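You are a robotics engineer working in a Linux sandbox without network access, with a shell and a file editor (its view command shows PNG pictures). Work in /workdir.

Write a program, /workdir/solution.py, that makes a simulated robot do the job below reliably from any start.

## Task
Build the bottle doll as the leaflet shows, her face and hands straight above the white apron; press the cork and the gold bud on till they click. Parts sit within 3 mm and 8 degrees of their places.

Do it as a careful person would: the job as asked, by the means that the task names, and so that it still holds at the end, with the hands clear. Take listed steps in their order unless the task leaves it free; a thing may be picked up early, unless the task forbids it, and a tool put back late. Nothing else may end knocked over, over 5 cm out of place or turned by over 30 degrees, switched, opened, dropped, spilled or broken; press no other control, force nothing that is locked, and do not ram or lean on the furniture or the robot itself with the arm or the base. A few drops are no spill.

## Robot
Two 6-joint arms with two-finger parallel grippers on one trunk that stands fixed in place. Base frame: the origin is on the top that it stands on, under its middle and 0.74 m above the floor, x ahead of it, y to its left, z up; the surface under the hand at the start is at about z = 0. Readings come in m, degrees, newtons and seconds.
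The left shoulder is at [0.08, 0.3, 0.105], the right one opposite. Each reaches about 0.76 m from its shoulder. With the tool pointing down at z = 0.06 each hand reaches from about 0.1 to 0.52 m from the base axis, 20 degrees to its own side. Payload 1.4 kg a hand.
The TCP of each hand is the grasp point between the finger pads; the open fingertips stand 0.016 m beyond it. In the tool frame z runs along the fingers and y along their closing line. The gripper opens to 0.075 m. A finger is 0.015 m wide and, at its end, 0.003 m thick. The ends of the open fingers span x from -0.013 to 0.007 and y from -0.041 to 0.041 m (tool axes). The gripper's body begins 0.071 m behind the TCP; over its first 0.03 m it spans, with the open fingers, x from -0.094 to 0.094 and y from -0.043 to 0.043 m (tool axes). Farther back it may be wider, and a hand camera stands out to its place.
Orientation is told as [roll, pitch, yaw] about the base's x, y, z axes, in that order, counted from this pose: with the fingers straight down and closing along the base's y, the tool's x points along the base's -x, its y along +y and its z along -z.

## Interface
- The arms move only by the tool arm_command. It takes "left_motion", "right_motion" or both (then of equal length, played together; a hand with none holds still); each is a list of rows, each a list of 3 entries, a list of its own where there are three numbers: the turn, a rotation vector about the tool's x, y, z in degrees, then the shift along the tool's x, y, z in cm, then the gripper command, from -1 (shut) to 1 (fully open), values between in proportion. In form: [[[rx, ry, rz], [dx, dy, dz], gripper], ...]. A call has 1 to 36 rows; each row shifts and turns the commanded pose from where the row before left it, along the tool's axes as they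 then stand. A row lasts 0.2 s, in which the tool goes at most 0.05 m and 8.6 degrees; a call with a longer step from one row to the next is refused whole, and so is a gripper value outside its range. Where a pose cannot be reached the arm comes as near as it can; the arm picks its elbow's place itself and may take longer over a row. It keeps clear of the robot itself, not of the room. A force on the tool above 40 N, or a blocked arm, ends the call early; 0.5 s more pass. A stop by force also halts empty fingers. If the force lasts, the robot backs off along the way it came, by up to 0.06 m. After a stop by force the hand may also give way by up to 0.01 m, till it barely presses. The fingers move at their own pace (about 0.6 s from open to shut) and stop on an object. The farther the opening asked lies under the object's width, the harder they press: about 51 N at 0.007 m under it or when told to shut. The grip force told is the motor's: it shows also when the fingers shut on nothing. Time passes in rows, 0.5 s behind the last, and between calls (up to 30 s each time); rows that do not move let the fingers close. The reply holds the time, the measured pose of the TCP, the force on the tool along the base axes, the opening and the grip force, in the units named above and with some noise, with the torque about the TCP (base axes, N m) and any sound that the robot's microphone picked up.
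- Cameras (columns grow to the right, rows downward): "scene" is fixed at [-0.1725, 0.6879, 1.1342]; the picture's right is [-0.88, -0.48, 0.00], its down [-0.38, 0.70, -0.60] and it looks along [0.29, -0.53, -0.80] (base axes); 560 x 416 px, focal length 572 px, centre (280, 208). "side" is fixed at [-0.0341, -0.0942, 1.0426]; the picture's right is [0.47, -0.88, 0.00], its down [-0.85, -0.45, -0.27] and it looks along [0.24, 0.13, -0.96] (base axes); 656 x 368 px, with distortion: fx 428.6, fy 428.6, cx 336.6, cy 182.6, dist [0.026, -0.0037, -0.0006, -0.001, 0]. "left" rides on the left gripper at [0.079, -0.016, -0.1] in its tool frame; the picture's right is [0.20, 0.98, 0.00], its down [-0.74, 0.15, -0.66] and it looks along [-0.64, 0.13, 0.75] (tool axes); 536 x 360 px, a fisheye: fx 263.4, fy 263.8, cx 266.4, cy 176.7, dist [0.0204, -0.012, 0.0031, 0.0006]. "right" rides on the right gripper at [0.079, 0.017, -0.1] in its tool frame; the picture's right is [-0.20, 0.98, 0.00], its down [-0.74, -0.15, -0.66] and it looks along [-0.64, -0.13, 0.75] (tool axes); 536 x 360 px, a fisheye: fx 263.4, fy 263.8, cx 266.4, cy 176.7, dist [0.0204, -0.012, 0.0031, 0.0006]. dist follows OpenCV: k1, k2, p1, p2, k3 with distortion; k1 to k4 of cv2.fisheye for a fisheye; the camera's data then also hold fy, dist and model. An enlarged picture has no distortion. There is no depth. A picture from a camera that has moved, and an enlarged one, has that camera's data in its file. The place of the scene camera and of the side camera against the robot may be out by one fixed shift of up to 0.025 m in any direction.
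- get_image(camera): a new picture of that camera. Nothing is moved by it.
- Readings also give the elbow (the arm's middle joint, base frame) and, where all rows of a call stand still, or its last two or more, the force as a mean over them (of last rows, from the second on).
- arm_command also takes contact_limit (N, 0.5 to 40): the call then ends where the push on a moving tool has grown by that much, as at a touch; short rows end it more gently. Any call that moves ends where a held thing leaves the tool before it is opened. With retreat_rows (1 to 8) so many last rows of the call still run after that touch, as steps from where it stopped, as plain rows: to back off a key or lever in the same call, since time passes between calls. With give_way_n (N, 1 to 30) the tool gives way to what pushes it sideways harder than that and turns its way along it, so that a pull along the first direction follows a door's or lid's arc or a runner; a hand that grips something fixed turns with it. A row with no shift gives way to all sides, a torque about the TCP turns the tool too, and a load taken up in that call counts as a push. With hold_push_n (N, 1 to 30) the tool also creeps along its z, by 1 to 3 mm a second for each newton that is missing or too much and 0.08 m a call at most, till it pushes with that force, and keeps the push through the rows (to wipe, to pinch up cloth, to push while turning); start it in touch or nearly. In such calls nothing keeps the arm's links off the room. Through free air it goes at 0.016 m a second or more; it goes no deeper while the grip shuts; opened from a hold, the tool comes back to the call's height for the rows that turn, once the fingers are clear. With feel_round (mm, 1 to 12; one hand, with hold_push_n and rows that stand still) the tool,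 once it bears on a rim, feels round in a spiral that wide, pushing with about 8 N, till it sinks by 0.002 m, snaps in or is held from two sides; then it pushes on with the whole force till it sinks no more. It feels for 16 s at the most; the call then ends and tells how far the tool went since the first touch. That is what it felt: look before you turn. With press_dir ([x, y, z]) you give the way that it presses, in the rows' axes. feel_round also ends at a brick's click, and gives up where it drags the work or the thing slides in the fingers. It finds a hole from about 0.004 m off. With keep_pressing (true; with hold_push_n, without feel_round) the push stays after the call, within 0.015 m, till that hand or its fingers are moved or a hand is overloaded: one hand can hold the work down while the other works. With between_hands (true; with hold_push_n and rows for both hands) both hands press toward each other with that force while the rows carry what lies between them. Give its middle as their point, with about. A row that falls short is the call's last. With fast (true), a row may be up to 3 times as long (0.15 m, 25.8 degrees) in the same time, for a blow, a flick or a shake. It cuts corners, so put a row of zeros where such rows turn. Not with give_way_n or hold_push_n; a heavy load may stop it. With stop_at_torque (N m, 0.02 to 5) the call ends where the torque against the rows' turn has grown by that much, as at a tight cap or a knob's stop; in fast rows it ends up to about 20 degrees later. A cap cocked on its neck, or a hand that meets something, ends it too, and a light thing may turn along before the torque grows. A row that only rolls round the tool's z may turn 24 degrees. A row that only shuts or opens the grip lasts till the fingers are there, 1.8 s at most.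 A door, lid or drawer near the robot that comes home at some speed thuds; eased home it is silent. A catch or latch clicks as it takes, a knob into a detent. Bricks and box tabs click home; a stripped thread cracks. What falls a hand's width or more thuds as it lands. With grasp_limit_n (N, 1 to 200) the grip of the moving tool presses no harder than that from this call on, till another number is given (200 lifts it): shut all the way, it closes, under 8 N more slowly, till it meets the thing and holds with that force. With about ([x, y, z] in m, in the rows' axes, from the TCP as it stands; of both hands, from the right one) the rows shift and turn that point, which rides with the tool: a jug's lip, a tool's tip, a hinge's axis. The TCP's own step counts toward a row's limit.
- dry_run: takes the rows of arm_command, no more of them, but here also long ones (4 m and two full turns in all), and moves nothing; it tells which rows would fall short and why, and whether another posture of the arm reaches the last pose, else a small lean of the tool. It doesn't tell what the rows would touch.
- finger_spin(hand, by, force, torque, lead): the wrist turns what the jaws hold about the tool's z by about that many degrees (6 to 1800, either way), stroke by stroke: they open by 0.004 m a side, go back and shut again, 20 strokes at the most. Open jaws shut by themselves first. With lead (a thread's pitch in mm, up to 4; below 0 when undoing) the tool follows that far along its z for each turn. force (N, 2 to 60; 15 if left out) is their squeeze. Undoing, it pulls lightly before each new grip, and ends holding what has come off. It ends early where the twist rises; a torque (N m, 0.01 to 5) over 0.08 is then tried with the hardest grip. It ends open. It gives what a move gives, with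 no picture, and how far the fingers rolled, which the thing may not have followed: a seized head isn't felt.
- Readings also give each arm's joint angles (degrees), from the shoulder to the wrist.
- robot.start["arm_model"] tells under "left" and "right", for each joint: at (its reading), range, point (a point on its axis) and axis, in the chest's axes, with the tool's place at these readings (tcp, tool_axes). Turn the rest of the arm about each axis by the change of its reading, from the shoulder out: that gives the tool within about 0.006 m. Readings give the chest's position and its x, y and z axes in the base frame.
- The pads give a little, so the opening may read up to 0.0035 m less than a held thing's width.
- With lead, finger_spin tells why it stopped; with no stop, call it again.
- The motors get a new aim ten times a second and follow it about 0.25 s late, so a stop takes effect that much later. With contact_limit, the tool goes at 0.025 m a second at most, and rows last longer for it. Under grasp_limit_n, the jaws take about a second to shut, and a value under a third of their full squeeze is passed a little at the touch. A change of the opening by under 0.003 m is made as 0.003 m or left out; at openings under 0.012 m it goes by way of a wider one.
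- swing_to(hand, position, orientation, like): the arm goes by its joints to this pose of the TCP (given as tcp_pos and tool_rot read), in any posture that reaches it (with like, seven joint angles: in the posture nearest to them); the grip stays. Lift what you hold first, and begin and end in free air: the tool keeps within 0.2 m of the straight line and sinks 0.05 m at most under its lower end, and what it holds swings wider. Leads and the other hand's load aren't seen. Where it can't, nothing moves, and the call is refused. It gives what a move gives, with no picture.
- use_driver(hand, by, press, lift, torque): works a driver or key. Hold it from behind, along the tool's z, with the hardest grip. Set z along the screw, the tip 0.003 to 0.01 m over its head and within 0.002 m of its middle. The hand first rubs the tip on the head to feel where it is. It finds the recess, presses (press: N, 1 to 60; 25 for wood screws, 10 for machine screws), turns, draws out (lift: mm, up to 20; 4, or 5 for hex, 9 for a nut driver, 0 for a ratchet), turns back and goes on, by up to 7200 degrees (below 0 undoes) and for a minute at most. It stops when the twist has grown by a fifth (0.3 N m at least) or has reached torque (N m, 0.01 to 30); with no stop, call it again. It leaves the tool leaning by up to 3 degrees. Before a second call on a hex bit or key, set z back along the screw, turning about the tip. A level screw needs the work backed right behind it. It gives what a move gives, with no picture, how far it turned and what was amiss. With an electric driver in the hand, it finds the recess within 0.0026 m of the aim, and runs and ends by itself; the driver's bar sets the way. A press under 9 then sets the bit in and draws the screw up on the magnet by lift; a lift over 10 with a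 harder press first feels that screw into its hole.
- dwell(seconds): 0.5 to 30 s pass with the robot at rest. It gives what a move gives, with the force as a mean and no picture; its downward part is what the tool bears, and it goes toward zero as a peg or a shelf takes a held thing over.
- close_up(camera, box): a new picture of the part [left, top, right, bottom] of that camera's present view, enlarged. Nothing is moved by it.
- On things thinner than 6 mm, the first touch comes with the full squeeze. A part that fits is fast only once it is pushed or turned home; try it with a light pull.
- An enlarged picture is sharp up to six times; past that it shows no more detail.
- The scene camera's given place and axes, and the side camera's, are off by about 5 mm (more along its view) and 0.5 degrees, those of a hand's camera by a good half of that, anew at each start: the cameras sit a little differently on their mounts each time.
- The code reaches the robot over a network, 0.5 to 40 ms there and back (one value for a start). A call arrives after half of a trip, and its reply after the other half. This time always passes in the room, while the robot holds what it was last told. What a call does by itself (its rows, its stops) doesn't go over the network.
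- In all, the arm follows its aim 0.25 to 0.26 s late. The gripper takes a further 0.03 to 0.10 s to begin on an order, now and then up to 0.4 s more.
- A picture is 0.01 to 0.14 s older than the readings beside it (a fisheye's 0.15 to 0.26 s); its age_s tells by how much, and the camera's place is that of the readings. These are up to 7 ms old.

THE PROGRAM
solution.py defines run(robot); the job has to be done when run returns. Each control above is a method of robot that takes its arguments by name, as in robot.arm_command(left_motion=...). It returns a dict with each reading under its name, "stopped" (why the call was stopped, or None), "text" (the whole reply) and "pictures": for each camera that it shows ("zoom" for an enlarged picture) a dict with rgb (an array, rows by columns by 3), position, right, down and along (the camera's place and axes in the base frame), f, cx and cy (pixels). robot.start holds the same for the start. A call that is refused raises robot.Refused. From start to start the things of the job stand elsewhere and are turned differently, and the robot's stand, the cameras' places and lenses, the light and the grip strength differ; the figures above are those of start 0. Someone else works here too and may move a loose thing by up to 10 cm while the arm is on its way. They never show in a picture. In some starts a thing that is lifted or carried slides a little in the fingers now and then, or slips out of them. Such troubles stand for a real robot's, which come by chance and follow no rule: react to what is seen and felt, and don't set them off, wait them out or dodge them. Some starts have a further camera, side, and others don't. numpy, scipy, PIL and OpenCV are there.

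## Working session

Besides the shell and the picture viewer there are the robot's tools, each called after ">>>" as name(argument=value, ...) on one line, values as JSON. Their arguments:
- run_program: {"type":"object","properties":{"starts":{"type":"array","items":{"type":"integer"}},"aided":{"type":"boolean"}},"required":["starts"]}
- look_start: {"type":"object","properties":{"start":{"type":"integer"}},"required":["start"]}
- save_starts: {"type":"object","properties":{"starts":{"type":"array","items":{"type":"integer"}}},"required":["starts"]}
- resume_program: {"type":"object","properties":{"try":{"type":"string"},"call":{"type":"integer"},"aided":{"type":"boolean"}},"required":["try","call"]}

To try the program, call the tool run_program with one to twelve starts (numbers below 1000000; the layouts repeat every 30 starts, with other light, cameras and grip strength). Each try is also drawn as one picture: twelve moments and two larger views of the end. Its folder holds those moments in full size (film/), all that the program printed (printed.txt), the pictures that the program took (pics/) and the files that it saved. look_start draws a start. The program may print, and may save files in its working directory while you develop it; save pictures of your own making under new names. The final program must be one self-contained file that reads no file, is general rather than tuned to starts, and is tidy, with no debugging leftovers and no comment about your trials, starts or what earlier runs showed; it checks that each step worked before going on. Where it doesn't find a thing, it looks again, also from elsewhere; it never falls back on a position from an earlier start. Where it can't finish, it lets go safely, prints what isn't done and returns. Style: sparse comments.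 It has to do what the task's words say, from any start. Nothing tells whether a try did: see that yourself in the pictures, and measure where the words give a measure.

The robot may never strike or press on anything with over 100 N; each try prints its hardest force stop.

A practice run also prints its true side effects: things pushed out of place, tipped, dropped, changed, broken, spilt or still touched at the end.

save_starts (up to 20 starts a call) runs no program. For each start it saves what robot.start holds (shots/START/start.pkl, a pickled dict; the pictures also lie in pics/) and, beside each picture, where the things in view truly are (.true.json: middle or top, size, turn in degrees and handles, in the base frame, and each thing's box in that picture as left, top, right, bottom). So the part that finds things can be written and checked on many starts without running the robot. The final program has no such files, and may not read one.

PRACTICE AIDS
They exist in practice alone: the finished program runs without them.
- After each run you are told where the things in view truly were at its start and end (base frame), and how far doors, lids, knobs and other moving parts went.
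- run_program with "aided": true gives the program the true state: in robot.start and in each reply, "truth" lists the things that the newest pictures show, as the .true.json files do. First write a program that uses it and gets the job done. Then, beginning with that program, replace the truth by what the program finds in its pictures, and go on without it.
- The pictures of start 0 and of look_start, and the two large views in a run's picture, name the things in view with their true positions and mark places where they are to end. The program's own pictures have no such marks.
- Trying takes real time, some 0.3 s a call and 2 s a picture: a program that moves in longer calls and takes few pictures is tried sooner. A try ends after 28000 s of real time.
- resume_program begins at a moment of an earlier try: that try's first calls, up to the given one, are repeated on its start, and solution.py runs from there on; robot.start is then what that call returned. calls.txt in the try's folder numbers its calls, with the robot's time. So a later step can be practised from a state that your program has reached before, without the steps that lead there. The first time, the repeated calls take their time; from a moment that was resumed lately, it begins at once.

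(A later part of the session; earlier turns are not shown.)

```bash
cd /workdir; cat src/h_plan.py
```

```text
# ---------------------------------------------------------------- planning

HOVER, STAND_OFF, LIFT = 16.0, 48.0, 32.0
FRONT = -140 * DEG


@lru_cache(maxsize=None)
def grips_on(part):
    """Tool poses in the part's frame, with a cost for gripping near the edge of the pads."""
    seats = [(7 - m, 16 - m, m) for m in (10, 8, 6.5, 5.2, 4.2, 3.3)] + [(-0.5, 16 - m, m) for m in (7, 5.5, 4.4)]
    seats = np.array([s for s in seats if s[2] > (4 if part.holds[0] > 8 else 0) and s[2] > (7.5 if part.holds[0] > 22 else 0)])
    slants = np.array([0, 28, -28, 50, -50] if "black" in part.paints else [0]) * DEG
    turn, slant, lean, height, k = grid(spaced(0, 345, 15) * DEG, slants, spaced(-180, 172.5, 7.5) * DEG, part.holds, range(len(seats)))
    if "green" in part.paints:
        turn = np.where(np.sin(turn) >= 0, 1, -1) * np.pi / 2 + wrap(2 * turn + np.pi) / 4.5
    R = rotz(turn) @ rot(np.outer(slant, EX)) @ tool_rot(0, lean)
    x, z, margin = seats[k].T
    G = pose(R, np.outer(height, EZ) - x[:, None] * R[..., 0] - z[:, None] * R[..., 2])
    return G, 4 / margin + 0.3 * np.abs(slant) + 0.004 * (height - part.holds[0])


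def own_room(part, G, gap):
    """For each grip, how far the hand keeps off the part itself with the fingers that far apart."""
    X = apply(inv(G), part.shape.points)
    i, j = np.nonzero((np.abs(X[..., 1]) > gap / 2 - 4) | (X[..., 2] < -50))
    room = np.full(len(G), 4.0)
    np.minimum.at(room, i, hand_shape(round(gap)).distance(X[i, j]))
    return room


def outward(side, point):
    return bearing(point - foot_of(side))


def backed(T, distances):
    return shifted(T, -np.multiply.outer(distances, T[:3, 2]))


def cheapest(cost, most):
    order = np.argsort(cost, axis=None)[:most]
    return order[np.isfinite(cost.ravel()[order])]


class Planner:
    def __init__(self, scene):
        self.scene, self.shunned = scene, []

    def shun(self, side, T):
        self.shunned.append((side, T))

    def dislike(self, side, T):
        """A cost for hand poses like those in which something has gone wrong."""
        return sum(3 * np.exp((np.sum(T[..., :3, :3] * S[:3, :3], (-1, -2)) - 3) / 0.2 - (norm((T - S)[..., :3, 3]) / 120) ** 2)
                   for hand, S in self.shunned if hand == side)

    def reachable(self, side, T):
        return (self.scene.slack(side, self.scene.joints_for(side, T)) > 2 * DEG).all()

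    def posture_cost(self, side, T):
        q = self.scene.joints_for(side, T)
        slack = self.scene.slack(side, q)
        return np.where(slack > 3 * DEG, 4 * DEG / np.maximum(slack, 0.01) + 0.12 * (q[..., 4] ** 2 + q[..., 5] ** 2), np.inf)

    def pressing_cost(self, side, T):
        """A cost for how far the soft joints have to be bent to press down from there."""
        q = self.scene.joints_for(side, T)
        asked = pushing(q, side, -24 * EZ)
        return np.where(slack_of(asked) > 3 * DEG, 4 * DEG / np.maximum(slack_of(asked), 0.01) + 5 * np.abs(asked - q).max(-1), np.inf)

    def view(self, side, point, distance, rise, azimuth=None, skip=(), avoid=(), gap=0):
        """A hand pose whose camera sees the point from about that distance, elevation and compass direction."""
        scene = self.scene
        turn, lean, bank, across = grid(spaced(-135, 135, 15), spaced(-40, 100, 7), [-25, 0, 25], [-0.4, 0, 0.4])
        R, mount = tool_rot(outward(side, point) + turn * DEG, lean * DEG, bank * DEG), scene.local[side + " camera"]
        rays = np.einsum("nij,nj->ni", R @ mount[:3, :3], unit(np.c_[across, -0.27 + 0 * across, 1 + 0 * across]))
        T = pose(R, point - distance * rays - R @ mount[:3, 3])
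        cost = self.posture_cost(side, T) + 3 * np.abs(np.arcsin(-rays[:, 2]) - rise) + 0.6 * np.abs(across)
        cost += 0.25 * norm(scene.joints_for(side, T) - scene.joints(side)) + self.dislike(side, T)
        if azimuth is not None:
            cost += 1.5 * np.abs(wrap(bearing(rays)[:, None] - np.atleast_1d(azimuth))).min(1)
        lowest = (apply(T, hand_shape(round(gap)).V)[..., 2]).min(1)
        cost[(lowest < max(scene.floor + 22, 62)) | (T[:, 0, 3] > (470 if scene.floor else 560))] = np.inf
        balls = np.vstack([scene.thing_balls(side), *[scene.arm_balls(other(side), H) for H in avoid]])
        covers = scene.covers(side, pose(), skip, False) + [(hand_shape(round(scene.gap[other(side)])), H) for H in avoid[:1]]
        probes = point + np.array([[0, 0, 0], [8, 0, 4], [-8, 0, 4], [0, 8, 4], [0, -8, 4]])
        for chunk in np.array_split(cheapest(cost, 900), 30):
            for i in chunk[scene.clearance(side, T[chunk], gap, balls) > 20] if len(chunk) else ():
                eye = (T[i] @ mount)[:3, 3]
                if not any(s.blocks(apply(inv(H), [eye])[0], apply(inv(H), probes), 0).any() for s, H in covers):
                    return T[i]
        return None

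    def open_grips(self, side, name):
        """The grips on a part as it lies that the arm reaches without touching the ground, with their costs."""
        scene, part = self.scene, self.scene.kit[name]
        G, cost = grips_on(part)
        T = scene.where(name)
        keep = (G[:, :3, 2] @ T[2, :3] < (0.1 if name == "cork" or T[2, 3] > 60 else -0.5)) & (G[:, :3, 0] @ T[2, :3] < 0.75)
        G, cost, H = G[keep], cost[keep], T @ G[keep]
        hand = hand_shape(round(part.width + 8))
        keep = (apply(H, hand.V)[..., 2] - hand.V_padding).min(1) > 1
        G, cost, H = G[keep], cost[keep], H[keep]
        cost = cost + self.posture_cost(side, H) + 0.5 * np.abs(H[:, 2, 1]) + self.dislike(side, H)
        keep = np.isfinite(cost)
        G, cost, H = G[keep], cost[keep], H[keep]
        keep = (scene.above_ground(apply(H, hand.V)) - hand.V_padding).min(1, initial=FAR) > 1
        G, cost = G[keep], cost[keep]
        room = np.max([own_room(part, G, part.width + extra) for extra in (8, 22)], 0)
        keep = (own_room(part, G, part.width + 2.5) > -0.2) & (room > 2)
        return G[keep], (cost + 0.2 * (4 - room))[keep]

    def opening_for(self, side, name, H, held_at=None, extras=(22, 14, 8), least=1.0):
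        """How wide the fingers can open around the part with the hand at H, or None if they can't get there."""
        scene, part = self.scene, self.scene.kit[name]
        path = backed(H, np.array([0, 12, 28, STAND_OFF]))
        G = inv(scene.where(name) if held_at is None else held_at) @ path[:1]
        if not self.reachable(side, path):
            return None
        balls = scene.thing_balls(side, [name])
        for extra in extras:
            gap = round(part.width + extra)
            if own_room(part, G, gap)[0] > 1 + least and scene.clearance(side, path, gap, balls, False).min() > least:
                return gap
        return None

    def can_pick(self, side, name, G):
        H = self.scene.where(name) @ G
        return self.reachable(side, shifted(H, LIFT * EZ)) and self.opening_for(side, name, H) is not None

    def can_put(self, side, name, goal, G, rise):
        scene, H = self.scene, goal @ G
        path = shifted(H, np.outer(np.linspace(0, rise, 6), EZ))
        least = -3 if scene.parent[name] == side else 0.5
        if not self.reachable(side, path) or self.opening_for(side, name, H, goal, (14, 8), least) is None:
            return False
        return scene.clearance(side, path, scene.kit[name].width, scene.thing_balls(side, [name]), False).min() > least

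    def best_move(self, side, name, G, cost, goals, rise):
        """The cheapest workable grip and goal; goals and cost have a row for each choice and a column for each grip."""
        H, held = goals @ G, self.scene.holder(name) == side
        cost = cost + np.maximum(*(self.posture_cost(side, shifted(H, h * EZ)) for h in (0, rise)))
        cost = cost + self.dislike(side, H)
        if self.scene.kit[name].clicks and rise != LIFT:
            cost = cost + self.pressing_cost(side, H)
        picks, tries = {}, 0
        for k in cheapest(cost, 4000):
            choice, i = divmod(k, len(G))
            if i not in picks:
                picks[i], tries = 3 * (held or self.can_pick(side, name, G[i])), tries + 1
            if picks[i] or held:
                if self.can_put(side, name, goals[choice, i], G[i], rise):
                    return cost[choice, i], G[i], goals[choice, i]
                picks[i], tries = picks[i] - 1, tries + 1
            if tries > 250:
                break
        return None

    def grips(self, side, name):
        if self.scene.parent[name] == side:
            return inv(self.scene.local[name])[None], np.zeros(1)
        return self.open_grips(side, name)

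    def onto_doll(self, side, name):
        scene, part = self.scene, self.scene.kit[name]
        G, cost = self.grips(side, name)
        level = np.abs(G[:, 2, 1]) < 0.3
        G, cost = G[level], cost[level]
        seat = scene.spindle(name)[1] @ pose(p=part.seat * EZ)
        heading = outward(side, seat[:3, 3]) - bearing(seat[:3, 0]) - (bearing(G[:, :3, 1]) - np.pi / 2)
        spins = 0 * heading[None] if part.faces else heading + spaced(-60, 60, 15)[:, None] * DEG
        if name in scene.on_doll():
            spins = 0 * heading[None] + (0 if part.faces else bearing(scene.local[name][:3, 0]))
            return self.best_move(side, name, G, cost, seat @ pose(rotz(spins)), 0)
        return self.best_move(side, name, G, cost, seat @ pose(rotz(spins)), part.entry - part.seat + HOVER)

    def room_at(self, X, skip):
        """How far each spot is from things and from steps in the ground."""
        balls = self.scene.thing_balls(None, skip)
        balls = balls[balls[:, 2] < 100][::2]
        return np.array([(norm(balls[:, :2] - x[:2]) - balls[:, 3]).min() for x in X])

    def work_spot(self):
        """A free spot on the table that both hands reach well."""
        X = np.stack(grid(spaced(240, 480, 10), spaced(-180, 180, 10), [0.0]), -1)
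        room, reach = self.room_at(X, ["bottle"]), np.maximum(*(norm((X - foot_of(s))[:, :2]) for s in SIDE))
        cost = np.abs(reach - 390) / 100 + np.maximum(300 - X[:, 0], 0) / 100 + (np.maximum(85 - room, 0) / 40) ** 2
        cost[(self.scene.support(X) > 0) | (room < 36) | (self.scene.above_ground(X + 5 * EZ) < 4)] = np.inf
        return X[cost.argmin()] if np.isfinite(cost.min()) else self.scene.where("bottle")[:3, 3]

    def bottle_move(self, side, spot):
        """Brings the bottle to the spot with its apron as nearly toward the right arm as one grip allows."""
        G, cost = self.grips(side, "bottle")
        yaws = spaced(-180, 172.5, 7.5) * DEG
        goals = np.repeat(pose(rotz(FRONT + yaws), spot)[:, None], len(G), 1)
        return self.best_move(side, "bottle", G, cost + 2.5 * np.maximum(np.abs(yaws) - 0.1, 0)[:, None], goals, LIFT)

    def turn_spots(self, side, name):
        X = np.stack(grid(spaced(190, 440, 10), spaced(-470, 420, 10), [0.0]), -1)
        reach = norm((X - foot_of(side))[:, :2])
        X, reach = X[(reach > 200) & (reach < 400)], reach[(reach > 200) & (reach < 400)]
        X[:, 2] = self.scene.support(X)
        room = self.room_at(X, [name])
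        cost = np.abs(reach - 280) / 150 + (np.maximum(80 - room, 0) / 40) ** 2 + np.maximum(np.abs(X[:, 1]) - 380, 0) / 60
        if "bottle" in self.scene.parent and name != "bottle":
            cost += np.maximum(150 - norm((X - self.scene.where("bottle")[:3, 3])[:, :2]), 0) / 40
        cost[room < self.scene.kit[name].width / 2 + 8] = np.inf
        spots = []
        while len(spots) < 3 and np.isfinite(cost.min()):
            spots.append(X[cost.argmin()])
            cost[norm(X - spots[-1]) < 70] = np.inf
        return spots

    def turn_over(self, side, name):
        """A grip, and a pose to set the part down in, that bring it nearest to standing the way it is needed."""
        scene, part = self.scene, self.scene.kit[name]
        G, grip_cost = self.grips(side, name)
        keep = np.argsort(grip_cost + np.random.default_rng(0).uniform(0, 0.5, len(G)))[:1500]
        G, grip_cost = G[keep], grip_cost[keep]
        turn, lean, bank = grid(spaced(-120, 120, 15), spaced(-45, 52.5, 7.5), spaced(-40, 40, 8))
        hand, doll = hand_shape(round(part.width + 8)), scene.where("bottle")
        for spot in self.turn_spots(side, name) if len(G) else ():
            away = outward(side, spot)
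            R = tool_rot(away + turn * DEG, lean * DEG, bank * DEG)
            low = (R[:, 2] @ hand.V.T - hand.V_padding).min(1)
            arm_cost = self.posture_cost(side, pose(R, spot + 25 * EZ)) + np.where(low < -30, np.inf, 0)
            R, low, arm_cost = (a[np.isfinite(arm_cost)] for a in (R, low, arm_cost))
            tilted = np.einsum("jab,ib->jia", R, G[:, 2, :3])
            tilt = np.arccos(np.clip(np.abs(tilted[..., 2]) if part.flips else tilted[..., 2], -1, 1))
            cost = 2 * tilt + 0.6 * np.clip(tilt - 0.25, 0, 1) * (1 - np.cos(bearing(tilted) - away))
            if part.faces:
                front = np.einsum("jab,ib->jia", R, G[:, 0, :3])
                wanted = bearing(doll[:3, 0]) + away - outward(side, doll[:3, 3])
                cost += 0.6 * np.maximum(np.abs(wrap(bearing(front) - wanted)) - 0.3, 0)
            ups, which = np.unique(R[:, 2].round(4), axis=0, return_inverse=True)
            bottom = np.array([(H @ ups.T).min(0) for H in apply(inv(G), part.shape.points[:200])]).T[which.ravel()]
            drop = np.maximum(bottom - low[:, None] + 1.3, 0.3)
            cost += np.where(drop < 6, 0.08 * drop, np.inf) + 0.5 * grip_cost + 0.5 * arm_cost[:, None]
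            best = np.argsort(cost, 0)[:4]
            columns = np.arange(len(G))
            goals = pose(R[best]) @ inv(G)
            middle = goals[..., :3, :3] @ part.centre + goals[..., :3, 3]
            goals[..., :2, 3] += spot[:2] - middle[..., :2]
            goals[..., 2, 3] += spot[2] + (drop - bottom)[best, columns]
            move = self.best_move(side, name, G, 2 * cost[best, columns], goals, LIFT)
            if move:
                return move
        return None

    def lay_down(self, side, name):
        """Some pose to let a held part go in, close over the ground."""
        scene = self.scene
        hand, held = hand_shape(round(scene.kit[name].width + 14)), scene.local[name]
        level = swing(scene.where(name)[:3, 2], EZ) @ scene.where(side)[:3, :3]
        for spot in self.turn_spots(side, name):
            for R in (rotz(outward(side, spot) - bearing(level[:, 1]) + np.pi / 2) @ level, tool_rot(outward(side, spot), 0)):
                lowest = apply(pose(R) @ held, scene.shapes[name].points)[:, 2].min()
                H = pose(R, spot - lowest * EZ - apply(pose(R) @ held, [scene.kit[name].centre])[0] * [1, 1, 0])
                if (apply(H, hand.V)[:, 2] - hand.V_padding).min() > spot[2] - 14 and self.reachable(side, H):
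                    return H @ held
        raise Setback(f"there is no place for the {name}")
```

```bash
cd /workdir; cat src/f_scene.py
```

```text
BOARDS = ("left board", "right board")
LEAFLET_ROOM = Solid([np.vstack([LEAFLET.V - 6 * EX, LEAFLET.V + 120 * EX])], "white")
FAR = 30.0


def other(side):
    return "right" if side == "left" else "left"


def balls_at(X, radius):
    return np.c_[X, np.full(len(X), radius)]


def link_points(q, side):
    """Points along the forearm and wrist."""
    points = forward(q, side, True)[2]
    elbow, knuckle, wrist = (points[..., j, None, :] for j in (2, 3, 4))
    return np.concatenate([elbow + (knuckle - elbow) * np.linspace(0, 1, 7)[:, None], (knuckle + wrist) / 2, wrist], -2)


class Scene(Belief):
    """The belief with shapes: what covers what in a picture, and how much room a hand has."""

    def __init__(self, reply):
        self.kit = make_kit()
        super().__init__(reply)
        self.shapes = {name: part.shape for name, part in self.kit.items()}
        self.shapes.update({BOARDS[0]: BOARD, BOARDS[1]: BOARD, "leaflet": LEAFLET})
        self.floor, self.ghosts = 135.0, {}

    def loosen(self, name, sigma, about=(0, 0, 0)):
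        super().loosen(name, sigma * [1, 1, 1, 1, 1, not (name in self.kit and self.kit[name].round)], about)

    def doubt_depth(self, side, name):
        """Allows for what one camera sees poorly: how far off a held part is, and how it leans that way."""
        grip = inv(self.local[name])[:3, 3]
        ray = unit(grip - (inv(self.where(name)) @ self.where(side + " camera"))[:3, 3])
        self.allow(name, [np.r_[1.8 * ray, 0 * EZ], np.r_[0 * EZ, 1.5 * DEG * unit(np.cross(ray, EZ))]], grip)

    def forget(self, name):
        """Gives a thing up for lost; till it is found, the hands keep away from where the doll may reach."""
        self.ghosts.pop(name, None)
        if self.holder(name) and self.holder("bottle") and self.misfit(name)[0] < 30:
            low, high, radius = (0, 200 if self.on_doll() else 80, 105) if name == "bottle" else (80, STEM_TOP, 25)
            self.ghosts[name] = balls_at(self.where("bottle")[:3, 3] * [1, 1, 0] + np.outer(spaced(low, high, 20), EZ), radius)
        super().forget(name)

    def figure(self, name):
        """A thing's shape together with what sits firmly on it, and the names of all that."""
        riders = [rider for rider in self.kit if self.parent.get(rider) == name and rider != "cork"]
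        members = [(self.shapes[name], pose())] + [(self.shapes[rider], self.local[rider]) for rider in riders]
        return Group(members) if riders else self.shapes[name], [name] + riders

    def things(self):
        return [name for name in self.shapes if self.holder(name)]

    def holder(self, name):
        """The table or the hand that bears a thing; None if its place is unknown."""
        while name not in (*SIDE, "table", None):
            name = self.parent.get(name)
        return name

    def carried(self, side):
        return [name for name in self.things() if self.holder(name) == side]

    def centre(self, name):
        return apply(self.where(name), [self.kit[name].centre])[0]

    def on_doll(self):
        return [name for name in self.kit if self.parent.get(name) in ("bottle", "cork")]

    def spindle(self, name):
        """The neck or stem that a part goes on, and the doll's frame as that has it."""
        if self.kit[name].entry < STEM_TOP:
            return "bottle", self.where("bottle")
        return "cork", self.where("cork") @ pose(p=-NECK_TOP * EZ)

    def misfit(self, name):
        """How far a part is beside its place and above it, and how far it is tilted and turned."""
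        T = inv(self.where("bottle")) @ self.where(name)
        return norm(T[:2, 3]), T[2, 3] - self.kit[name].seat, tilt_of(T), bearing(T[:3, 0]) * self.kit[name].faces

    def turn_doubt(self, name):
        J = self.trace(name)[1][5]
        return np.sqrt(J @ self.P @ J)

    def support(self, X):
        height = np.zeros(np.shape(X)[:-1])
        for name in BOARDS:
            if name in self.parent:
                T = self.where(name)
                height[(np.abs((X - T[:3, 3]) @ T[:3, :2]) < BOARD.V.max(0)[:2]).all(-1)] = BOARD_TOP
        return height

    def above_ground(self, X):
        clear = X[..., 2] - self.floor
        for name, solid in zip(BOARDS + ("leaflet",), (BOARD, BOARD, LEAFLET_ROOM)):
            if name in self.parent:
                T = self.where(name)
                clear = np.minimum(clear, solid.distance((X - T[:3, 3]) @ T[:3, :3]))
        return clear

    def thing_balls(self, side, skip=()):
        """Balls (x, y, z, radius) that stand for everything on the table, and for where lost things may be."""
        balls = [balls_at(np.outer(spaced(0, 600, 30), EZ), 58)]
        balls += [ghost for name, ghost in self.ghosts.items() if name not in self.parent]
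        for name in self.things():
            if name in skip or self.holder(name) in SIDE and side in (None, self.holder(name)):
                continue
            shape, T = self.shapes[name], self.where(name)
            if name in self.kit:
                balls.append(balls_at(apply(T, shape.points[:int(60 + 4 * shape.radius)]), 1.0))
            else:
                edges = shape.creases[shape.creases[:, 2] > BOARD_TOP - 1, :3]
                balls.append(balls_at(apply(T, edges), 8 if name == "leaflet" else 0))
            if name == "right board":
                balls.append(balls_at(apply(T, PEGS[:-2]), 3.5))
        return np.vstack(balls)

    def arm_balls(self, side, T=None):
        T = self.where(side) if T is None else T
        gap = self.gap[side] / 2
        hand = [[-1, y, 8, 12] for y in (gap, -gap)] + [[-10, y, -12, 20] for y in (gap, -gap)]
        hand += [[x, y, z, 30] for x, z in ((-18, -42), (-18, -72), (-50, -62), (-80, -72)) for y in (gap + 8, 0, -gap - 8)]
        hand += [[-44, 0, z, 40] for z in (-110, -150, -190)] + [[x, 0, -115, 28] for x in (0, 40, 85)]
        hand = np.array(hand, float)
        balls = np.vstack([np.c_[apply(T, hand[:, :3]), hand[:, 3]], balls_at(link_points(self.joints_for(side, T), side), 48)])
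        return balls + [0, 0, 0, 8]

    def clearance(self, side, T, gap, balls, carrying=True, ground=True):
        """For each hand pose, the least distance from the ground and the balls, up to FAR."""
        hand = hand_shape(round(gap))
        corners, links = apply(T, hand.V), link_points(self.joints_for(side, T), side)
        x, y, z = np.moveaxis(corners - foot_of(side) * [1, 1, 0], -1, 0)
        own_foot = np.maximum(np.hypot(x, np.maximum(np.abs(y) - 55 * np.clip(1 - z / 130, 0, 1), 0)) - 68, z - 180)
        clear = np.minimum(own_foot.min(-1), FAR)
        if ground:
            clear = np.minimum.reduce([clear, (self.above_ground(corners) - hand.V_padding).min(-1), self.above_ground(links).min(-1) - 45])
        coarse = np.vstack([balls[balls[:, 3] > 4], balls[balls[:, 3] <= 4][::12]])
        clear = np.minimum(clear, (norm(links[:, :, None] - coarse[:, :3]) - coarse[:, 3]).min((1, 2)) - 48)
        movers = [(hand, T)]
        for name in self.carried(side) if carrying else ():
            held = T @ inv(self.where(side)) @ self.where(name)
            clear = np.minimum(clear, self.above_ground(apply(held, self.shapes[name].points[:80])).min(-1))
            movers.append((self.shapes[name], held))
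        for shape, poses in movers:
            X = apply(inv(poses), balls[:, :3])
            reach = (balls[:, 3] + FAR)[:, None]
            i, j = np.nonzero(((X > shape.V.min(0) - reach) & (X < shape.V.max(0) + reach)).all(-1))
            np.minimum.at(clear, i, shape.distance(X[i, j]) - balls[j, 3])
        return clear

    def covers(self, side, camera, skip=(), hands=True):
        back = inv(camera)
        covers = [(self.shapes[name], back @ self.where(name)) for name in self.things() if name not in skip]
        if hands:
            covers += [(hand_shape(round(self.gap[s]), s != side), back @ self.where(s)) for s in SIDE]
        return covers

    def sight(self, side, name):
        """A thing's pose in a camera's frame, and how its twist depends on the state."""
        (camera, K), (T, J) = self.trace(side + " camera"), self.trace(name)
        M = inv(camera) @ T
        return M, J - adjoint(inv(M)) @ K

    def absorb(self, pic, name, shape, fit, gate=np.inf):
        M, J = self.sight(pic.camera, name)
        middle = fit.points[0].mean(0)
        ray = middle - inv(fit.T)[:3, 3]
        size = 1 + np.sqrt(np.mean(np.sum((fit.points[0] - middle) * fit.points[1], 1) ** 2))
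        pixel = norm(ray) / pic.f[0]
        doubt = np.diag(spread(0.1 + 0.0003 * norm(ray) + 0.5 * pixel, 0.1 + 8 / shape.radius + 30 * pixel / size) ** 2)
        doubt[:3, :3] += np.outer(ray, ray) * (0.002 + (0.04 + 0.35 * pixel) / size) ** 2
        A = fit.root @ adjoint(pose(p=middle))
        miss = fit.rest - fit.root @ untwist(inv(fit.T) @ M)
        return self.update(fit.root @ J, miss, np.eye(6) + A @ doubt @ A.T, gate)

    def match(self, pic, shape, M, C, covers):
        """The best fit to the picture around pose M with covariance C."""
        X, m = shape.outline(inv(M)[:3, 3], 100)[:2]
        if not len(X):
            return Fit(M)
        J = np.c_[m, np.cross(X, m)]
        wide = 2.5 * np.sqrt(np.percentile(np.einsum("ij,jk,ik->i", J, C, J), 92))
        middle = apply(M, [shape.middle])[0]
        fine = max(0.9, 3 * norm(middle) / pic.f[0])
        first = np.clip(wide, 1.5 * fine, max(0.3 * shape.radius if isinstance(shape, Solid) else 5, 2 * fine))
        reaches = np.r_[np.geomspace(first, fine, 2 + int(np.log(first / fine) / 0.6)), fine]
        prior = M, np.linalg.inv(np.linalg.cholesky(C))
        starts = [M]
        if wide > 1.5 * first:
            turns = np.arange(6) * np.pi / 3
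            sideways = np.c_[np.cos(turns), np.sin(turns), 0 * turns] @ swing(EZ, middle).T
            starts += list(shifted(M, sideways * min(0.6 * wide, 2 * first)))
        if len(starts) > 1:
            M = max((refine(shape, pic, T, reaches[:2], covers, prior, 150) for T in starts), key=lambda f: f.score).T
        return refine(shape, pic, M, reaches, covers, prior)

    def measure(self, pic, name, moved=None):
        """Refines a thing's pose from a picture just taken. moved: how far it may have been pushed unnoticed."""
        side, (shape, members) = pic.camera, (self.shapes[name], [name]) if moved is None else self.figure(name)
        covers = self.covers(side, self.where(side + " camera"), members)
        M, J = self.sight(side, name)
        A = adjoint(pose(p=shape.middle))
        C = J @ self.P @ J.T + A @ np.diag(spread(0.25, 0.4) ** 2) @ A.T
        fit, loose = self.match(pic, shape, M, C, covers), False
        if moved is not None:
            second = self.match(pic, shape, M, C + A @ np.diag(moved ** 2) @ A.T, covers)
            sunk = name in self.on_doll() and self.misfit(name)[1] + (inv(M) @ second.T)[2, 3] < -2
            if second.score > 1.12 * fit.score + 0.02 and not sunk:
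                fit, loose = second, True
        if name == "bottle" and fit.score > 0.25 and moved is not None:
            turn, doubt = apron_turn(pic, fit.T, covers)
            if doubt:
                DBG.note("apron", turn / DEG, doubt / DEG)  #D
                self.recast(name, pose(rotz(turn + bearing((inv(M) @ fit.T)[:3, 0]))))
                self.loosen(name, doubt * np.r_[0 * EZ, EZ])
                fit = refine(shape, pic, fit.T @ pose(rotz(turn)), [2, 1, 1], covers)
        paint = paint_score(shape, pic, fit.T, covers) if name in self.kit else 1.2 * fit.score
        seen = fit.count >= 30 and fit.score > 0.18 and paint > 0.42
        surprise = -1  #D
        if seen:
            if loose:
                self.loosen(name, moved, shape.middle)
            surprise = self.absorb(pic, name, shape, fit, 9)
            if surprise > 9 and moved is not None:
                self.loosen(name, moved, shape.middle)
                surprise = self.absorb(pic, name, shape, fit, 9)
            seen = surprise <= 9
        DBG.measured(self, pic, name, M, fit, paint, loose, surprise, seen)  #D
        return seen

    def measure_fingers(self, pic):
        side = pic.camera
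        M, J = self.sight(side, side)
        shape = hand_shape(round(self.gap[side]), False)
        fit = self.match(pic, shape, M, J @ self.P @ J.T + np.diag(spread(0.3, 0.1) ** 2), ())
        DBG.measured(self, pic, "fingers", M, fit, 1, False, -1, fit.score > 0.25)  #D
        return fit.score > 0.25 and self.absorb(pic, side, shape, fit, 6) <= 6
```

```bash
cd /workdir; cat src/g_arm.py; sed -n 60,159p src/e_belief.py
```

```text
# ---------------------------------------------------------------- moving

FIRM, GENTLE = 200, 5


class Setback(Exception):
    """A step didn't go as planned; the job takes stock and tries again."""


class GiveUp(Exception):
    """The job can't be finished."""


def resting_pose(side):
    return pose(tool_rot(0, 35 * DEG), [320, 385 * SIDE[side], 255])


def shortened(way, free):
    """The stops after the first that are left when every stop that can be skipped is skipped."""
    if len(way) == 1:
        return []
    last = next(i for i in range(len(way) - 1, 0, -1) if i == 1 or free(way[0], way[i]))
    return [way[last]] + shortened(way[last:], free)


def row_steps(poses):
    """Twists that lead through the poses, none longer than a row may be."""
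    for A, B in zip(poses, poses[1:]):
        whole = untwist(inv(A) @ B)
        way = blend(A, B, np.linspace(0, 1, 2 + int(max(norm(whole[:3]) / 49, norm(whole[3:]) / (8.5 * DEG)))))
        yield from untwist(inv(way[:-1]) @ way[1:])


class Arm:
    """One arm. Poses given to it are true ones; aim is the reading that it is sent to while it exerts force."""

    def __init__(self, robot, scene, side):
        self.robot, self.scene, self.side = robot, scene, side
        self.aim = self.told = scene.read[side]
        self.opening, self.squeeze, self.force, self.adrift = 75.0, FIRM, np.zeros(3), False
        self.gain, self.clicked, self.sag, self.blocked = np.ones(3, np.float32), False, 0.0, []

    @property
    def T(self):
        return self.scene.where(self.side)

    def reading_for(self, T):
        return forward(self.scene.joints_for(self.side, T), self.side)

    def commands(self, aims, forces):
        return forward(pushing(inverse(aims, self.side), self.side, forces), self.side)

    def send(self, aims, rest=0, force=None, **options):
        before, self.force = self.force, self.force if force is None else force
        told = self.commands(np.array(aims), np.linspace(before, self.force, len(aims) + 1)[1:])
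        told = np.array([self.told, *told, *[told[-1]] * rest])
        rows = [[(d[3:] / DEG).tolist(), (d[:3] / 10).tolist(), self.opening / 37.5 - 1] for d in row_steps(told)]
        for first in range(0, len(rows), 36):
            try:
                reply = self.robot.arm_command(**{self.side + "_motion": rows[first:first + 36]}, **options)
            except self.robot.Refused as refusal:
                self.start_afresh(True)
                raise Setback(f"a move was refused: {refusal}")
            self.scene.note(reply)
            self.clicked |= any(sound in str(reply.get("heard")) for sound in ("click", "snap"))
            trouble = reply["stopped"] or next((key for key in reply if "out of reach" in key), None)
            if trouble:
                self.start_afresh(True)
                raise Setback(f"the {self.side} arm stopped: {trouble}")
        self.aim, self.told = aims[-1], told[-1]

    def start_afresh(self, adrift):
        """Takes the arm to be told to stay where it is; if adrift, that is taken up again in free air."""
        self.aim, self.adrift = self.scene.read[self.side], adrift
        self.force = self.force * (not adrift)
        self.told = self.commands(self.aim, self.force)

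    def exert(self, newtons):
        """Has the tool pull up, or push down, with that force where it is."""
        if newtons != self.force[2]:
            self.send([self.aim] * int(1 + abs(newtons - self.force[2]) / 3), 1, newtons * EZ)

    def bear_down(self, newtons):
        """Pushes straight down from where the tool has got to."""
        self.send([self.scene.read[self.side]] * 2, 2, -newtons * EZ)

    def can_bear(self, newtons):
        q = self.scene.joints(self.side)
        asked = pushing(q, self.side, -newtons * EZ)
        return slack_of(asked) > 0 and np.abs(asked - q).max() < 22 * DEG

    def follow(self, dense, speed, rest):
        """Runs along closely spaced aims, easing in and out."""
        steps = untwist(inv(dense[:-1]) @ dense[1:])
        effort = np.r_[0, np.cumsum(np.maximum(norm(steps[:, :3]) / speed, norm(steps[:, 3:]) / (7.5 * DEG)) + 1e-9)]
        count = int(effort[-1]) + 1 + 2 * (effort[-1] > 1.5)
        pace = np.minimum(1, np.minimum(np.arange(1, count + 1), np.arange(count, 0, -1)) / 2.5)
        pace = pace if pace.sum() >= effort[-1] else np.ones(count)
        at = np.interp(np.cumsum(pace) / pace.sum() * effort[-1], effort, np.arange(len(dense)))
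        i = np.minimum(at.astype(int), len(steps) - 1)
        self.send(dense[i] @ twist(steps[i] * (at - i)[:, None]), rest)

    def glide(self, T, speed=14, rest=1):
        self.follow(blend(self.aim, self.reading_for(T), np.linspace(0, 1, 12)), speed, rest)

    def nudge(self, T, speed=5, gain=1.0):
        """Moves the aim by as much as the hand is off T, so that friction and sag drop out."""
        lag = untwist(inv(self.scene.read[self.side]) @ self.aim)
        lag = lag / np.maximum(np.repeat(norm(lag.reshape(2, 3)), 3) / spread(8, 1.2), 1)
        step = gain * untwist(inv(self.scene.read[self.side]) @ self.reading_for(T))
        aim = self.scene.read[self.side] @ twist(step) @ twist(lag)
        self.follow(blend(self.aim, aim, np.linspace(0, 1, 4)), speed, 1)
        if abs((self.T - T)[2, 3]) < 1.2:
            self.sag = np.clip(self.lag()[2], 0, 7)

    def lag(self):
        return (self.aim - self.scene.read[self.side])[:3, 3]

    def settle(self, T, tolerance, point=(0, 0, 0)):
        """Nudges till a point of the tool is within the tolerance (sideways, in height) of its place."""
        for _ in range(5):
            off = (apply(T, [point]) - apply(self.T, [point]))[0]
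            near = norm(off[:2]) < tolerance[0] and abs(off[2]) < tolerance[1]
            if near and norm(untwist(inv(self.T) @ T)[3:]) < 0.9 * DEG or norm(self.lag()) > 7:
                break
            self.nudge(T, 3, 0.85)

    def relax(self):
        """Stops pushing on what the hand touches."""
        self.exert(0)
        self.follow(blend(self.aim, shifted(self.scene.read[self.side], self.sag * EZ), np.linspace(0, 1, 4)), 5, 1)

    def grip(self, opening, squeeze=FIRM):
        opening, options = float(np.clip(opening, 0, 75)), {"grasp_limit_n": squeeze} if squeeze != self.squeeze else {}
        if opening != self.opening or options:
            self.opening, self.squeeze = opening, squeeze
            self.send([self.aim], 2, **options)

    def route(self, goal):
        """Joint-space waypoints to the goal that keep clear of everything, or None."""
        scene, side = self.scene, self.side
        balls = np.vstack([scene.thing_balls(side), scene.arm_balls(other(side))])
        start, end = scene.joints(side), scene.joints_for(side, goal)
        ends = np.array([self.T, goal])
        tight = scene.clearance(side, ends, scene.gap[side], balls)

        def free(a, b):
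            q = a + np.outer(np.linspace(0, 1, 4 + int(np.abs(b - a).max() / (1.8 * DEG))), b - a)
            T = scene.truly(side, q)
            away = norm(T[:, None, :3, 3] - ends[:, :3, 3])
            needed = np.minimum(14, (tight - 2 + 0.12 * away).min(1))
            if any(norm(q - posture).min() < 9 * DEG for posture in self.blocked):
                return False
            return (scene.clearance(side, T, scene.gap[side], balls) >= needed).all()

        if free(start, end):
            return [end]
        rng, trees = np.random.default_rng(0), ([[start]], [[end]])
        for k in range(120):
            tree, facing = trees[k % 2], trees[1 - k % 2]
            path = tree[-1 if rng.random() < 0.5 else rng.integers(len(tree))]
            q = path[-1] + rng.normal(0, 14 * DEG, (60, 6)) * rng.uniform(0.2, 1.2, (60, 1))
            q = q[scene.slack(side, q) > 4 * DEG]
            T = scene.truly(side, q)
            merit = scene.clearance(side, T, scene.gap[side], balls) + 0.12 * np.minimum(T[:, 2, 3], 300)
            merit -= 14 * norm(q - facing[0][0]) + 10 * norm(q - path[-1])
            step = next((q[i] for i in np.argsort(-merit)[:3] if free(path[-1], q[i])), None)
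            if step is not None:
                tree.append(path + [step])
                for rest in (facing[0], facing[-1], min(facing, key=lambda branch: norm(branch[-1] - step))):
                    if free(step, rest[-1]):
                        return shortened((tree[-1] + rest[::-1])[::-1 if k % 2 else 1], free)
        return None

    def travel(self, way):
        for q in way:
            start = inverse(self.aim, self.side)
            dense = forward(start + np.outer(np.linspace(0, 1, 60), q - start), self.side)
            try:
                self.follow(dense, 30 if self.scene.carried(self.side) else 40, int(q is way[-1]))
            except Setback:
                now = self.scene.joints(self.side)
                self.blocked = self.blocked[-2:] + [now + 10 * DEG * unit(q - now)] * bool(norm(q - now) > 20 * DEG)
                raise
        self.sag = 0.0
        if self.adrift:
            self.start_afresh(False)

    def picture(self, points=None, margin=0.0):
        """A new picture from this hand: the whole view, or enlarged around the points."""
        if points is None:
            data = self.robot.get_image(camera=self.side)["pictures"][self.side]
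        else:
            whole = Picture(self.robot.start["pictures"][self.side], self.side)
            X = apply(inv(self.scene.where(self.side + " camera")), points)
            uv, pad = whole.project(X), (margin * whole.f[0] / norm(X))[:, None]
            low, high = (uv - pad).min(0), (uv + pad).max(0)
            half = int(np.clip((high - low).max() / 2, 45, whole.size.min() / 2 - 1))
            u, v = np.clip((low + high) / 2, half, whole.size - half).astype(int).tolist()
            data = self.robot.close_up(camera=self.side, box=[u - half, v - half, u + half, v + half])["pictures"]["zoom"]
        pic = Picture(data, self.side)
        pic.gain, pic.reply = self.gain, self.scene.reply
        pic.number = DBG.npic  #D
        return pic
        """Moves a thing's own frame by T without moving the thing, as its symmetry allows."""
        self.local[name] = self.local[name] @ T
        J = np.zeros((6, len(self.P)))
        J[:, self.at[name]] = adjoint(inv(T))
        self._substitute(name, J)

    def hand_over(self, name, parent):
        (T, J), (base, K) = self.trace(name), self.trace(parent)
        self.parent[name], self.local[name] = parent, inv(base) @ T
        self._substitute(name, J - adjoint(inv(self.local[name])) @ K)

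    def _substitute(self, name, J):
        A = np.eye(len(self.P))
        A[self.at[name]] = J
        self.P = A @ self.P @ A.T

    def note(self, reply):
        self.reply = reply
        for side in SIDE:
            before, now = self.read[side], read_pose(reply, side)
            turn = inverse(now, side)[0] - inverse(before, side)[0]
            self.play[side] = np.clip(self.play[side] + turn, -BASE_PLAY, BASE_PLAY)
            step = untwist(inv(before) @ now)
            kept = np.exp(-norm(step[:3]) / 200 - norm(step[3:]) / (50 * DEG))
            i = np.arange(len(self.P))[self.at[side]][-6:]
            self.P[i] *= kept
            self.P[:, i] *= kept
            self.P[i, i] += (1 - kept ** 2) * WANDER ** 2
            self.error[side][-6:] *= kept
            self.read[side], self.gap[side] = now, 1000 * reply[side + "_finger_gap"]

    def _stand_error(self, side):
        R, foot = rot(np.r_[self.error[side][9:11], 0]), foot_of(side)
        return pose(R, foot + self.error[side][6:9] - R @ foot)

    def _joint_errors(self, side, q):
        errors = self.error[side][:6] + 0 * q
        errors[..., 1:5] += self.error[side][11:15] * gravity_torques(*forward(q, side, True))
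        errors[..., 0] -= self.play[side]
        return errors

    def truly(self, side, q):
        """Where the hand is when its joints read q."""
        return self._stand_error(side) @ forward(q + self._joint_errors(side, q), side) @ twist(self.error[side][15:])

    def joints_for(self, side, T):
        q = inverse(inv(self._stand_error(side)) @ T @ inv(twist(self.error[side][15:])), side)
        return q - self._joint_errors(side, q - self.error[side][:6])

    def slack(self, side, q):
        """Commands are held to the limits by the readings, and the joints meet their stops at their true angles."""
        return np.minimum(slack_of(q), slack_of(q + self.error[side][:6]) - 0.5 * DEG)

    def joints(self, side):
        return inverse(self.read[side], side)

    def where(self, name):
        if name in SIDE:
            return self.truly(name, self.joints(name))
        return pose() if name == "table" else self.where(self.parent[name]) @ self.local[name]

    def trace(self, name):
        """A thing's pose, and how its twist depends on the state."""
        J = np.zeros((6, len(self.P)))
        if name == "table":
            return pose(), J
        if name in SIDE:
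            T, axes, points = forward(self.joints(name), name, True)
            joints = adjoint(inv(T)) @ np.c_[np.cross(points, axes), axes].T
            foot = adjoint(inv(T) @ pose(p=points[0]))[:, :5]
            J[:, self.at[name]] = np.c_[joints, foot, joints[:, 1:5] * gravity_torques(T, axes, points), np.eye(6)]
            return self.where(name), J
        base, J = self.trace(self.parent[name])
        J = adjoint(inv(self.local[name])) @ J
        J[:, self.at[name]] += np.eye(6)
        return base @ self.local[name], J

    def update(self, J, miss, noise, gate=np.inf):
        """Takes in a measurement J @ state = miss unless it is too surprising; tells how surprising it was."""
        S = J @ self.P @ J.T + noise
        surprise = float(np.sqrt(miss @ np.linalg.solve(S, miss)))
        if surprise > gate:
            return surprise
        K = np.linalg.solve(S, J @ self.P).T
        A = np.eye(len(self.P)) - K @ J
        self.P = A @ self.P @ A.T + K @ noise @ K.T
        for name, i in self.at.items():
            if name in SIDE:
                self.error[name] += (K @ miss)[i]
            else:
                self.local[name] = self.local[name] @ twist((K @ miss)[i])
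        return surprise

    def stand(self, name, height, gate=np.inf):
        """Takes in that the thing stands upright at that height."""
        T, J = self.trace(name)
        A = np.zeros((3, 6))
        A[0, :3], A[1:, 3:] = T[2, :3], T[:2, :3]
        miss = np.r_[height - T[2, 3], rotvec(swing(T[:3, 2], EZ))[:2]]
        return self.update(A @ J, miss, np.diag([0.3, 0.2 * DEG, 0.2 * DEG]) ** 2, gate) <= gate
```

```bash
cd /workdir; cat src/c_parts.py | sed -n 1,149p | cut -c1-220; cat dev/fk.sh; cat dev/n.sh
```

```text
# ---------------------------------------------------------------- the kit

DRESS = belly((27.8, 0), (28, 44), (20.1, 80), "red", (2, 3.9), 10)


def dress_radius(z):
    return np.interp(z, [p[1] for p in DRESS], [p[0] for p in DRESS])


def half_apron(z):
    return np.interp(z, [14, 76], [39.4, 21.4]) * DEG


def bottle_shape():
    body = banded(DRESS[:-1] + [(20.1, 80, "skin")], (0, 1.7, "yellow"), (1.7, 12.4, "green"), (12.4, 14.3, "yellow"))
    neck = [(12.5, 80, "skin"), (12.5, 128.7, "skin"), (11.2, 130, "skin"), (9.7, 130, "skin"), (8.7, 129, "any"),
            (8.7, 95, "any"), (0, 95, "any")]

    def border(angle, z, left, right):
        r, higher = dress_radius(z), dress_radius(z + 1)
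        e = np.c_[np.cos(angle), np.sin(angle), 0 * angle]
        return painted_line(e * r[:, None] + np.outer(z, EZ), unit(e + np.outer(r - higher, EZ)), left, right)

    def apron(V, paint):
        front = (np.abs(bearing(V)) < half_apron(V[:, 2])) & (V[:, 2] < 76.7)
        return np.where(front & (paint == colour("red")), colour("white"), paint)

    z = np.linspace(16, 76, 50)
    lines = [border(half_apron(z), z, "white", "red"), border(-half_apron(z), z, "red", "white")]
    return Shape([[(0, 0, "any")] + body + neck], 1.6, 0.7, apron, lines)


def bodice_shape():
    lathes = [belly((17.3, 0), (19.4, 19.3), (16.4, 28), "green", (1.1, 2.2), 5) + bore(12.9, 28, "green", 1.0)]
    arm = np.array([[0.1, 19.3, 21.6], [2.1, 28.8, 15.6], [8.6, 33, 8.2], [21.7, 21.2, 8.1], [24.8, 4.5, 12.4]])
    for P in (arm, arm * [1, -1, 1]):
        lathes += [rod(P[0], P[1], 4.6, "green"), ball(P[2], 3.3, "skin"), ball(P[3], 3.3, "skin"), ball(P[4], 4.5, "skin")]
        lathes += [rod(a, b, 3.3, "skin") for a, b in zip(P[1:], P[2:])]
    return Shape(lathes)


def head_shape():
    radii, middle = np.array([19.4, 19.4, 20]), 18 * EZ
    skull = [(19.4 * np.cos(t), 18 + 20 * np.sin(t), "black") for t in np.linspace(-1, 1, 25) * np.arcsin(0.9)]

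    def oval(turn, rise, width, height, inside, outside):
        t = np.linspace(0, 2 * np.pi, int(140 * width))
        y, z = width * np.cos(t), height * np.sin(t)
        N = np.c_[np.sqrt(1 - y * y - z * z), y, z] @ (rotz(turn * DEG) @ rot(-rise * DEG * EY)).T
        line = painted_line(middle + radii * N, N, inside, outside)
        return line[line[:, 2] > 0.3]

    def face(V, paint):
        d = (V - middle) / radii @ rot(24 * DEG * EY)
        inside = (d[:, 0] > 0) & (np.hypot(d[:, 1] / 0.9, d[:, 2] / 0.882) < 1) & (norm(d) > 0.99)
        return np.where(inside, colour("skin"), paint)

    lines = [oval(0, -24, 0.9, 0.882, "skin", "black")] + [oval(s, 2.1, 0.193, 0.104, "white", "skin") for s in (21.4, -21.4)]
    return Shape([skull + bore(3.35, 36, "black"), ball([-22.1, 0, 17.3], 9.1, "black")], 0.9, paint=face, lines=lines)


def pot_shape(radius, height, paint):
    r, h = radius, height
    wall = belly((0.52 * r, 0), (0.97 * r, 0.41 * h), (0.555 * r, 0.8 * h), paint, (3, 3))
    wall += [(0.555 * r, 0.87 * h, paint), (0.693 * r, 0.937 * h, paint), (0.693 * r, h, paint)]
    wall = banded(wall, (0.25 * h, 0.285 * h, "white"), (0.285 * h, 0.633 * h, "any"), (0.633 * h, 0.668 * h, "white"))
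    return Shape([wall + bore(3.4, h, paint)], 0.8)


def ring_shape(core, radius, height, hole, paint):
    return Shape([belly((core, 0), (radius, height / 2), (core, height), paint, (3, 3), 4) + bore(hole, height, paint)], 0.8)


def necklace_shape():
    pearls = [ball(rotz(a) @ [17.9, 0, 4.5], 4.1, "white") for a in np.arange(13) * 2 * np.pi / 13]
    return Shape([[(15.1, 0, "gold"), (15.1, 9, "gold")] + bore(12.9, 9, "gold", 1.0)] + pearls, 0.9)


def cork_shape():
    return Shape([[(0, -13, "any"), (7, -13, "any"), (8.3, -11, "any"), (8.3, 0, "skin"), (12.5, 0, "skin"), (12.5, 5, "skin"),
                   (3, 5, "stem"), (3, 108.5, "stem"), (2, 109.5, "stem"), (0, 109.5, "stem")]])


def bud_shape():
    corners = np.array([(6.45, 0), (8.4, 3.75), (8.45, 9), (7.55, 13.7), (4, 18.9), (0.8, 22)])
    rounded = [b + 0.15 * (end - b) for a, b, c in zip(corners, corners[1:], corners[2:]) for end in (a, c)]
    wall = [(r, z, "gold") for r, z in [corners[0], *rounded, corners[-1], (0, 22)]]
    socket = [(0, 9, "any"), (3.2, 9, "any"), (3.2, 0.8, "gold"), (4, 0, "gold")]
    around = rotz(spaced(0, 354, 6) * DEG) @ EX
    return Shape([wall + socket], 0.6, lines=[painted_line(8.45 * around + 9 * EZ, around, "gold", "gold")])


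NECK_TOP, STEM_TOP = 130.0, 239.5


class Part:
    """seat and entry: the height of its foot on the finished doll, and where it first meets the neck or stem.

    width and holds: where the fingers grip it. lies: its tilt in degrees when it lies on its side.
    """

    def __init__(self, shape, paints, seat, entry, width, holds, lies=0, traits="", weight=0.0):
        self.shape, self.paints, self.seat, self.entry = shape, paints.split(), seat, entry
        self.width, self.holds, self.lies, self.weight = width, holds, lies * DEG, weight
        self.faces, self.flips, self.clicks, self.round = (trait in traits for trait in ("faces", "flips", "clicks", "round"))
        self.centre = EZ * shape.middle[2]


def make_kit():
    return {
        "bottle": Part(bottle_shape(), "red", 0, 0, 25, [104, 116], 90, "faces", 3.8),
        "sash": Part(ring_shape(20.7, 20.7, 10, 12.9, "yellow"), "yellow", 80, NECK_TOP, 41.4, [7], 0, "round flips"),
        "bodice": Part(bodice_shape(), "green", 90, NECK_TOP, 38.8, [20, 22.5], 0, "faces"),
        "necklace": Part(necklace_shape(), "white gold", 118, NECK_TOP, 43.5, [4.8], 0, "flips"),
        "cork": Part(cork_shape(), "stem skin", 130, NECK_TOP + 13, 6, [24, 36, 50], 95, "round clicks"),
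        "head": Part(head_shape(), "black", 135, STEM_TOP, 39, [18], 90, "faces"),
        "pad": Part(ring_shape(13.25, 14.45, 8, 3.4, "pink"), "pink", 171, STEM_TOP, 28.2, [5.5], 0, "round flips"),
        "large pot": Part(pot_shape(21, 28, "orange"), "orange", 179, STEM_TOP, 40.8, [11.6], 113, "round"),
        "small pot": Part(pot_shape(16, 22, "blue"), "blue", 207, STEM_TOP, 31, [9.1], 113, "round"),
        "bud": Part(bud_shape(), "gold", 230.5, STEM_TOP, 17, [6.5], 92, "round clicks"),
    }


BOARD_TOP = 18.0
BOARD = Slab([box([-119.6, 119.6], [-99.6, 99.6], [0, BOARD_TOP])], "wood", step=4)
PEGS = np.array([[x, y, z] for x, y in ((-59, 44), (47, 43), (59, -44), (-47, -43), (0, 0)) for z in (21, 25)], float)
SHEET = pose(rot(27 * DEG * EY))
LEAFLET = Solid([apply(SHEET, box([0, 3], [-210, 210], [0, 297]))], "white", step=5)

# Sections through a finger: z, its edges in x, its inner and outer face in y.
FINGER = [(15, -4.7, 6.8, -0.05, 2.85), (-13.5, -30, 6.7, 0.6, 8.1), (-55, -69, 6.7, 3.55, 25.8)]


@lru_cache(maxsize=200)
def hand_shape(gap, whole=True):
    """The gripper in its tool frame; whole adds what lies behind its own camera."""
    cuts = [np.array([[far, inner, z], [near, inner, z], [near, outer, z], [far, inner + 2, z]]) + EY * gap / 2
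            for z, far, near, inner, outer in FINGER]
    root = np.vstack([cuts[2], box([-98, 7], [gap / 2 + 4, gap / 2 + 27], [-72, -58])])
    pieces = [np.vstack(cuts[:2]), np.vstack(cuts[1:]), root]
    blocks = [piece * [1, s, 1] for piece in pieces for s in (1, -1)] + [box([-98, 7], [-43, 43], [-90, -68])]
    if whole:
        blocks += [box([-76, -12], [-32, 32], [-235, -90]), box([70, 100], [-30, 30], [-128, -96]),
                   box([-15, 75], [-20, 20], [-132, -112])]
    shape = Solid(blocks, "grey", 0 if whole else 4, 0.8, [0, 0, 1, 1, 3, 3, 4, 5, 6, 5])
    shape.creases = shape.creases[shape.creases[:, 2] > -45]
    return shape
#!/bin/bash
cd /workdir; export OMP_NUM_THREADS=1 OPENBLAS_NUM_THREADS=1
timeout 570 python3 dev/fake.py - $1 > /tmp/f0.txt 2>&1 &
timeout 570 python3 dev/fake.py - $2 > /tmp/f1.txt 2>&1; wait; cat /tmp/f0.txt /tmp/f1.txt | cut -c1-300 | uniq -f2 | head -70
#!/bin/bash
# n.sh run from [to] [file]
awk -F'[][ ]' -v a=$2 -v b=${3:-99999} '$2>=a && $2<=b' /workdir/runs/$1/${4:-notes}.txt | cut -c1-${W:-200} | head -${H:-70}
```

```bash
cd /workdir; grep -n "sticks" runs/015_start77/notes.txt runs/015_start80/notes.txt; for r in 77 80; do grep -B12 -h "sticks" runs/015_start$r/fine.txt | grep -v measured | cut -c1-190 | grep "lower\|aligned\|sticks"; done; grep -A12 "def pushing" src/*.py | cut -d- -f2-
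```

```text
runs/015_start77/notes.txt:77:[483 715s c152] SETBACK the small pot sticks
runs/015_start77/notes.txt:79:[504 738s c157] SETBACK the small pot sticks
runs/015_start80/notes.txt:69:[412 617s c141] SETBACK the large pot sticks
[478 710s c151] aligned small pot watched True [  0.1  -0.1 242.4] lag [0.2 1.1 3.3] off[-0.7  0.6 -0.5] tilt 0.8/1 | off[ 0.3  1.6 -0.1] tilt 0.4/0 dyaw 0.9
[479 711s c151] lower 239.6 2.6 [-0.2  0.7] lag [0.9 0.7 0.9] [0.1, 0.7, -3.3] 30.700000000000003
[480 712s c151] lower 236.6 2.2 [-0.6 -0.2] lag [-0.3  0.7 -1.1] [-0.2, -0.5, 0.6] 30.700000000000003
[481 714s c152] lower 233.6 3.3 [-0.5  0.5] lag [-0.4  0.6 -4.1] [-0.7, 0.0, 1.3] 30.700000000000003
[482 715s c152] lower 231.5 4.8 [-0.   0.3] lag [-0.6  0.9 -8.5] [0.0, 0.6, 1.2] 30.700000000000003
[483 715s c152] SETBACK the small pot sticks
[500 735s c156] aligned small pot watched True [  0.1   0.  240.7] lag [-1.   0.7  3.1] off[ 0.4  0.3 -0.2] tilt 1.2/1 | off[ 0.2  1.3 -0.1] tilt 0.3/0 dyaw 1.7
[501 736s c156] lower 237.9 3.4 [ 0.4 -0. ] lag [-0.7  1.1 -0.2] [1.0, 0.3, 0.4] 30.700000000000003
[502 737s c156] lower 234.9 2.2 [ 0.2 -0.6] lag [-0.7  1.3 -2.2] [-0.7, -1.0, 0.8] 30.700000000000003
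[503 738s c156] lower 231.9 4.7 [-0.4 -0.6] lag [-0.6  0.7 -6.7] [-0.4, -0.6, 0.8] 30.700000000000003
[504 738s c157] SETBACK the small pot sticks
[407 613s c141] aligned large pot watched True [  0.3  -0.  242. ] lag [ 0.4 -0.3  1.1] off[ 1.9 -0.6 -0.7] tilt 0.4/1 | off[2.9 1.  0.1] tilt 0.2/0 dyaw 1.8
[408 614s c141] lower 239.2 0.7 [-0.4 -0.1] lag [ 0.8 -1.1  0.7] [0.1, -1.3, 1.7] 40.800000000000004
[409 615s c141] lower 236.2 0.5 [-0.6 -0.1] lag [-0.2 -1.1  0.4] [-0.1, 0.7, 1.5] 40.800000000000004
[410 616s c141] lower 233.2 3.6 [-0.8  1.2] lag [ 0.2 -1.4 -2.9] [0.2, 0.6, 1.6] 40.800000000000004
[411 617s c141] lower 231.5 3.9 [-0.8  0.2] lag [-0.5 -1.4 -6.5] [0.3, -1.4, -0.8] 40.800000000000004
[412 617s c141] SETBACK the large pot sticks
src/a_geom.py:def pushing(q, side, force):
    """The joint angles to ask for so that the soft joints stay at q and the tool exerts the force."""
    T, axes, points = forward(q, side, True)
    return q + np.sum(np.cross(axes, T[..., None, :3, 3] - points) * np.asarray(force)[..., None, :], -1) / STIFFNESS


def read_pose(reply, side):
    R = Rotation.from_euler("xyz", reply[side + "_tool_rot"], degrees=True).as_matrix() @ DOWN
    return pose(R, 1000 * np.array(reply[side + "_tcp_pos"]))


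# ---------------------------------------------------------------- cameras
```

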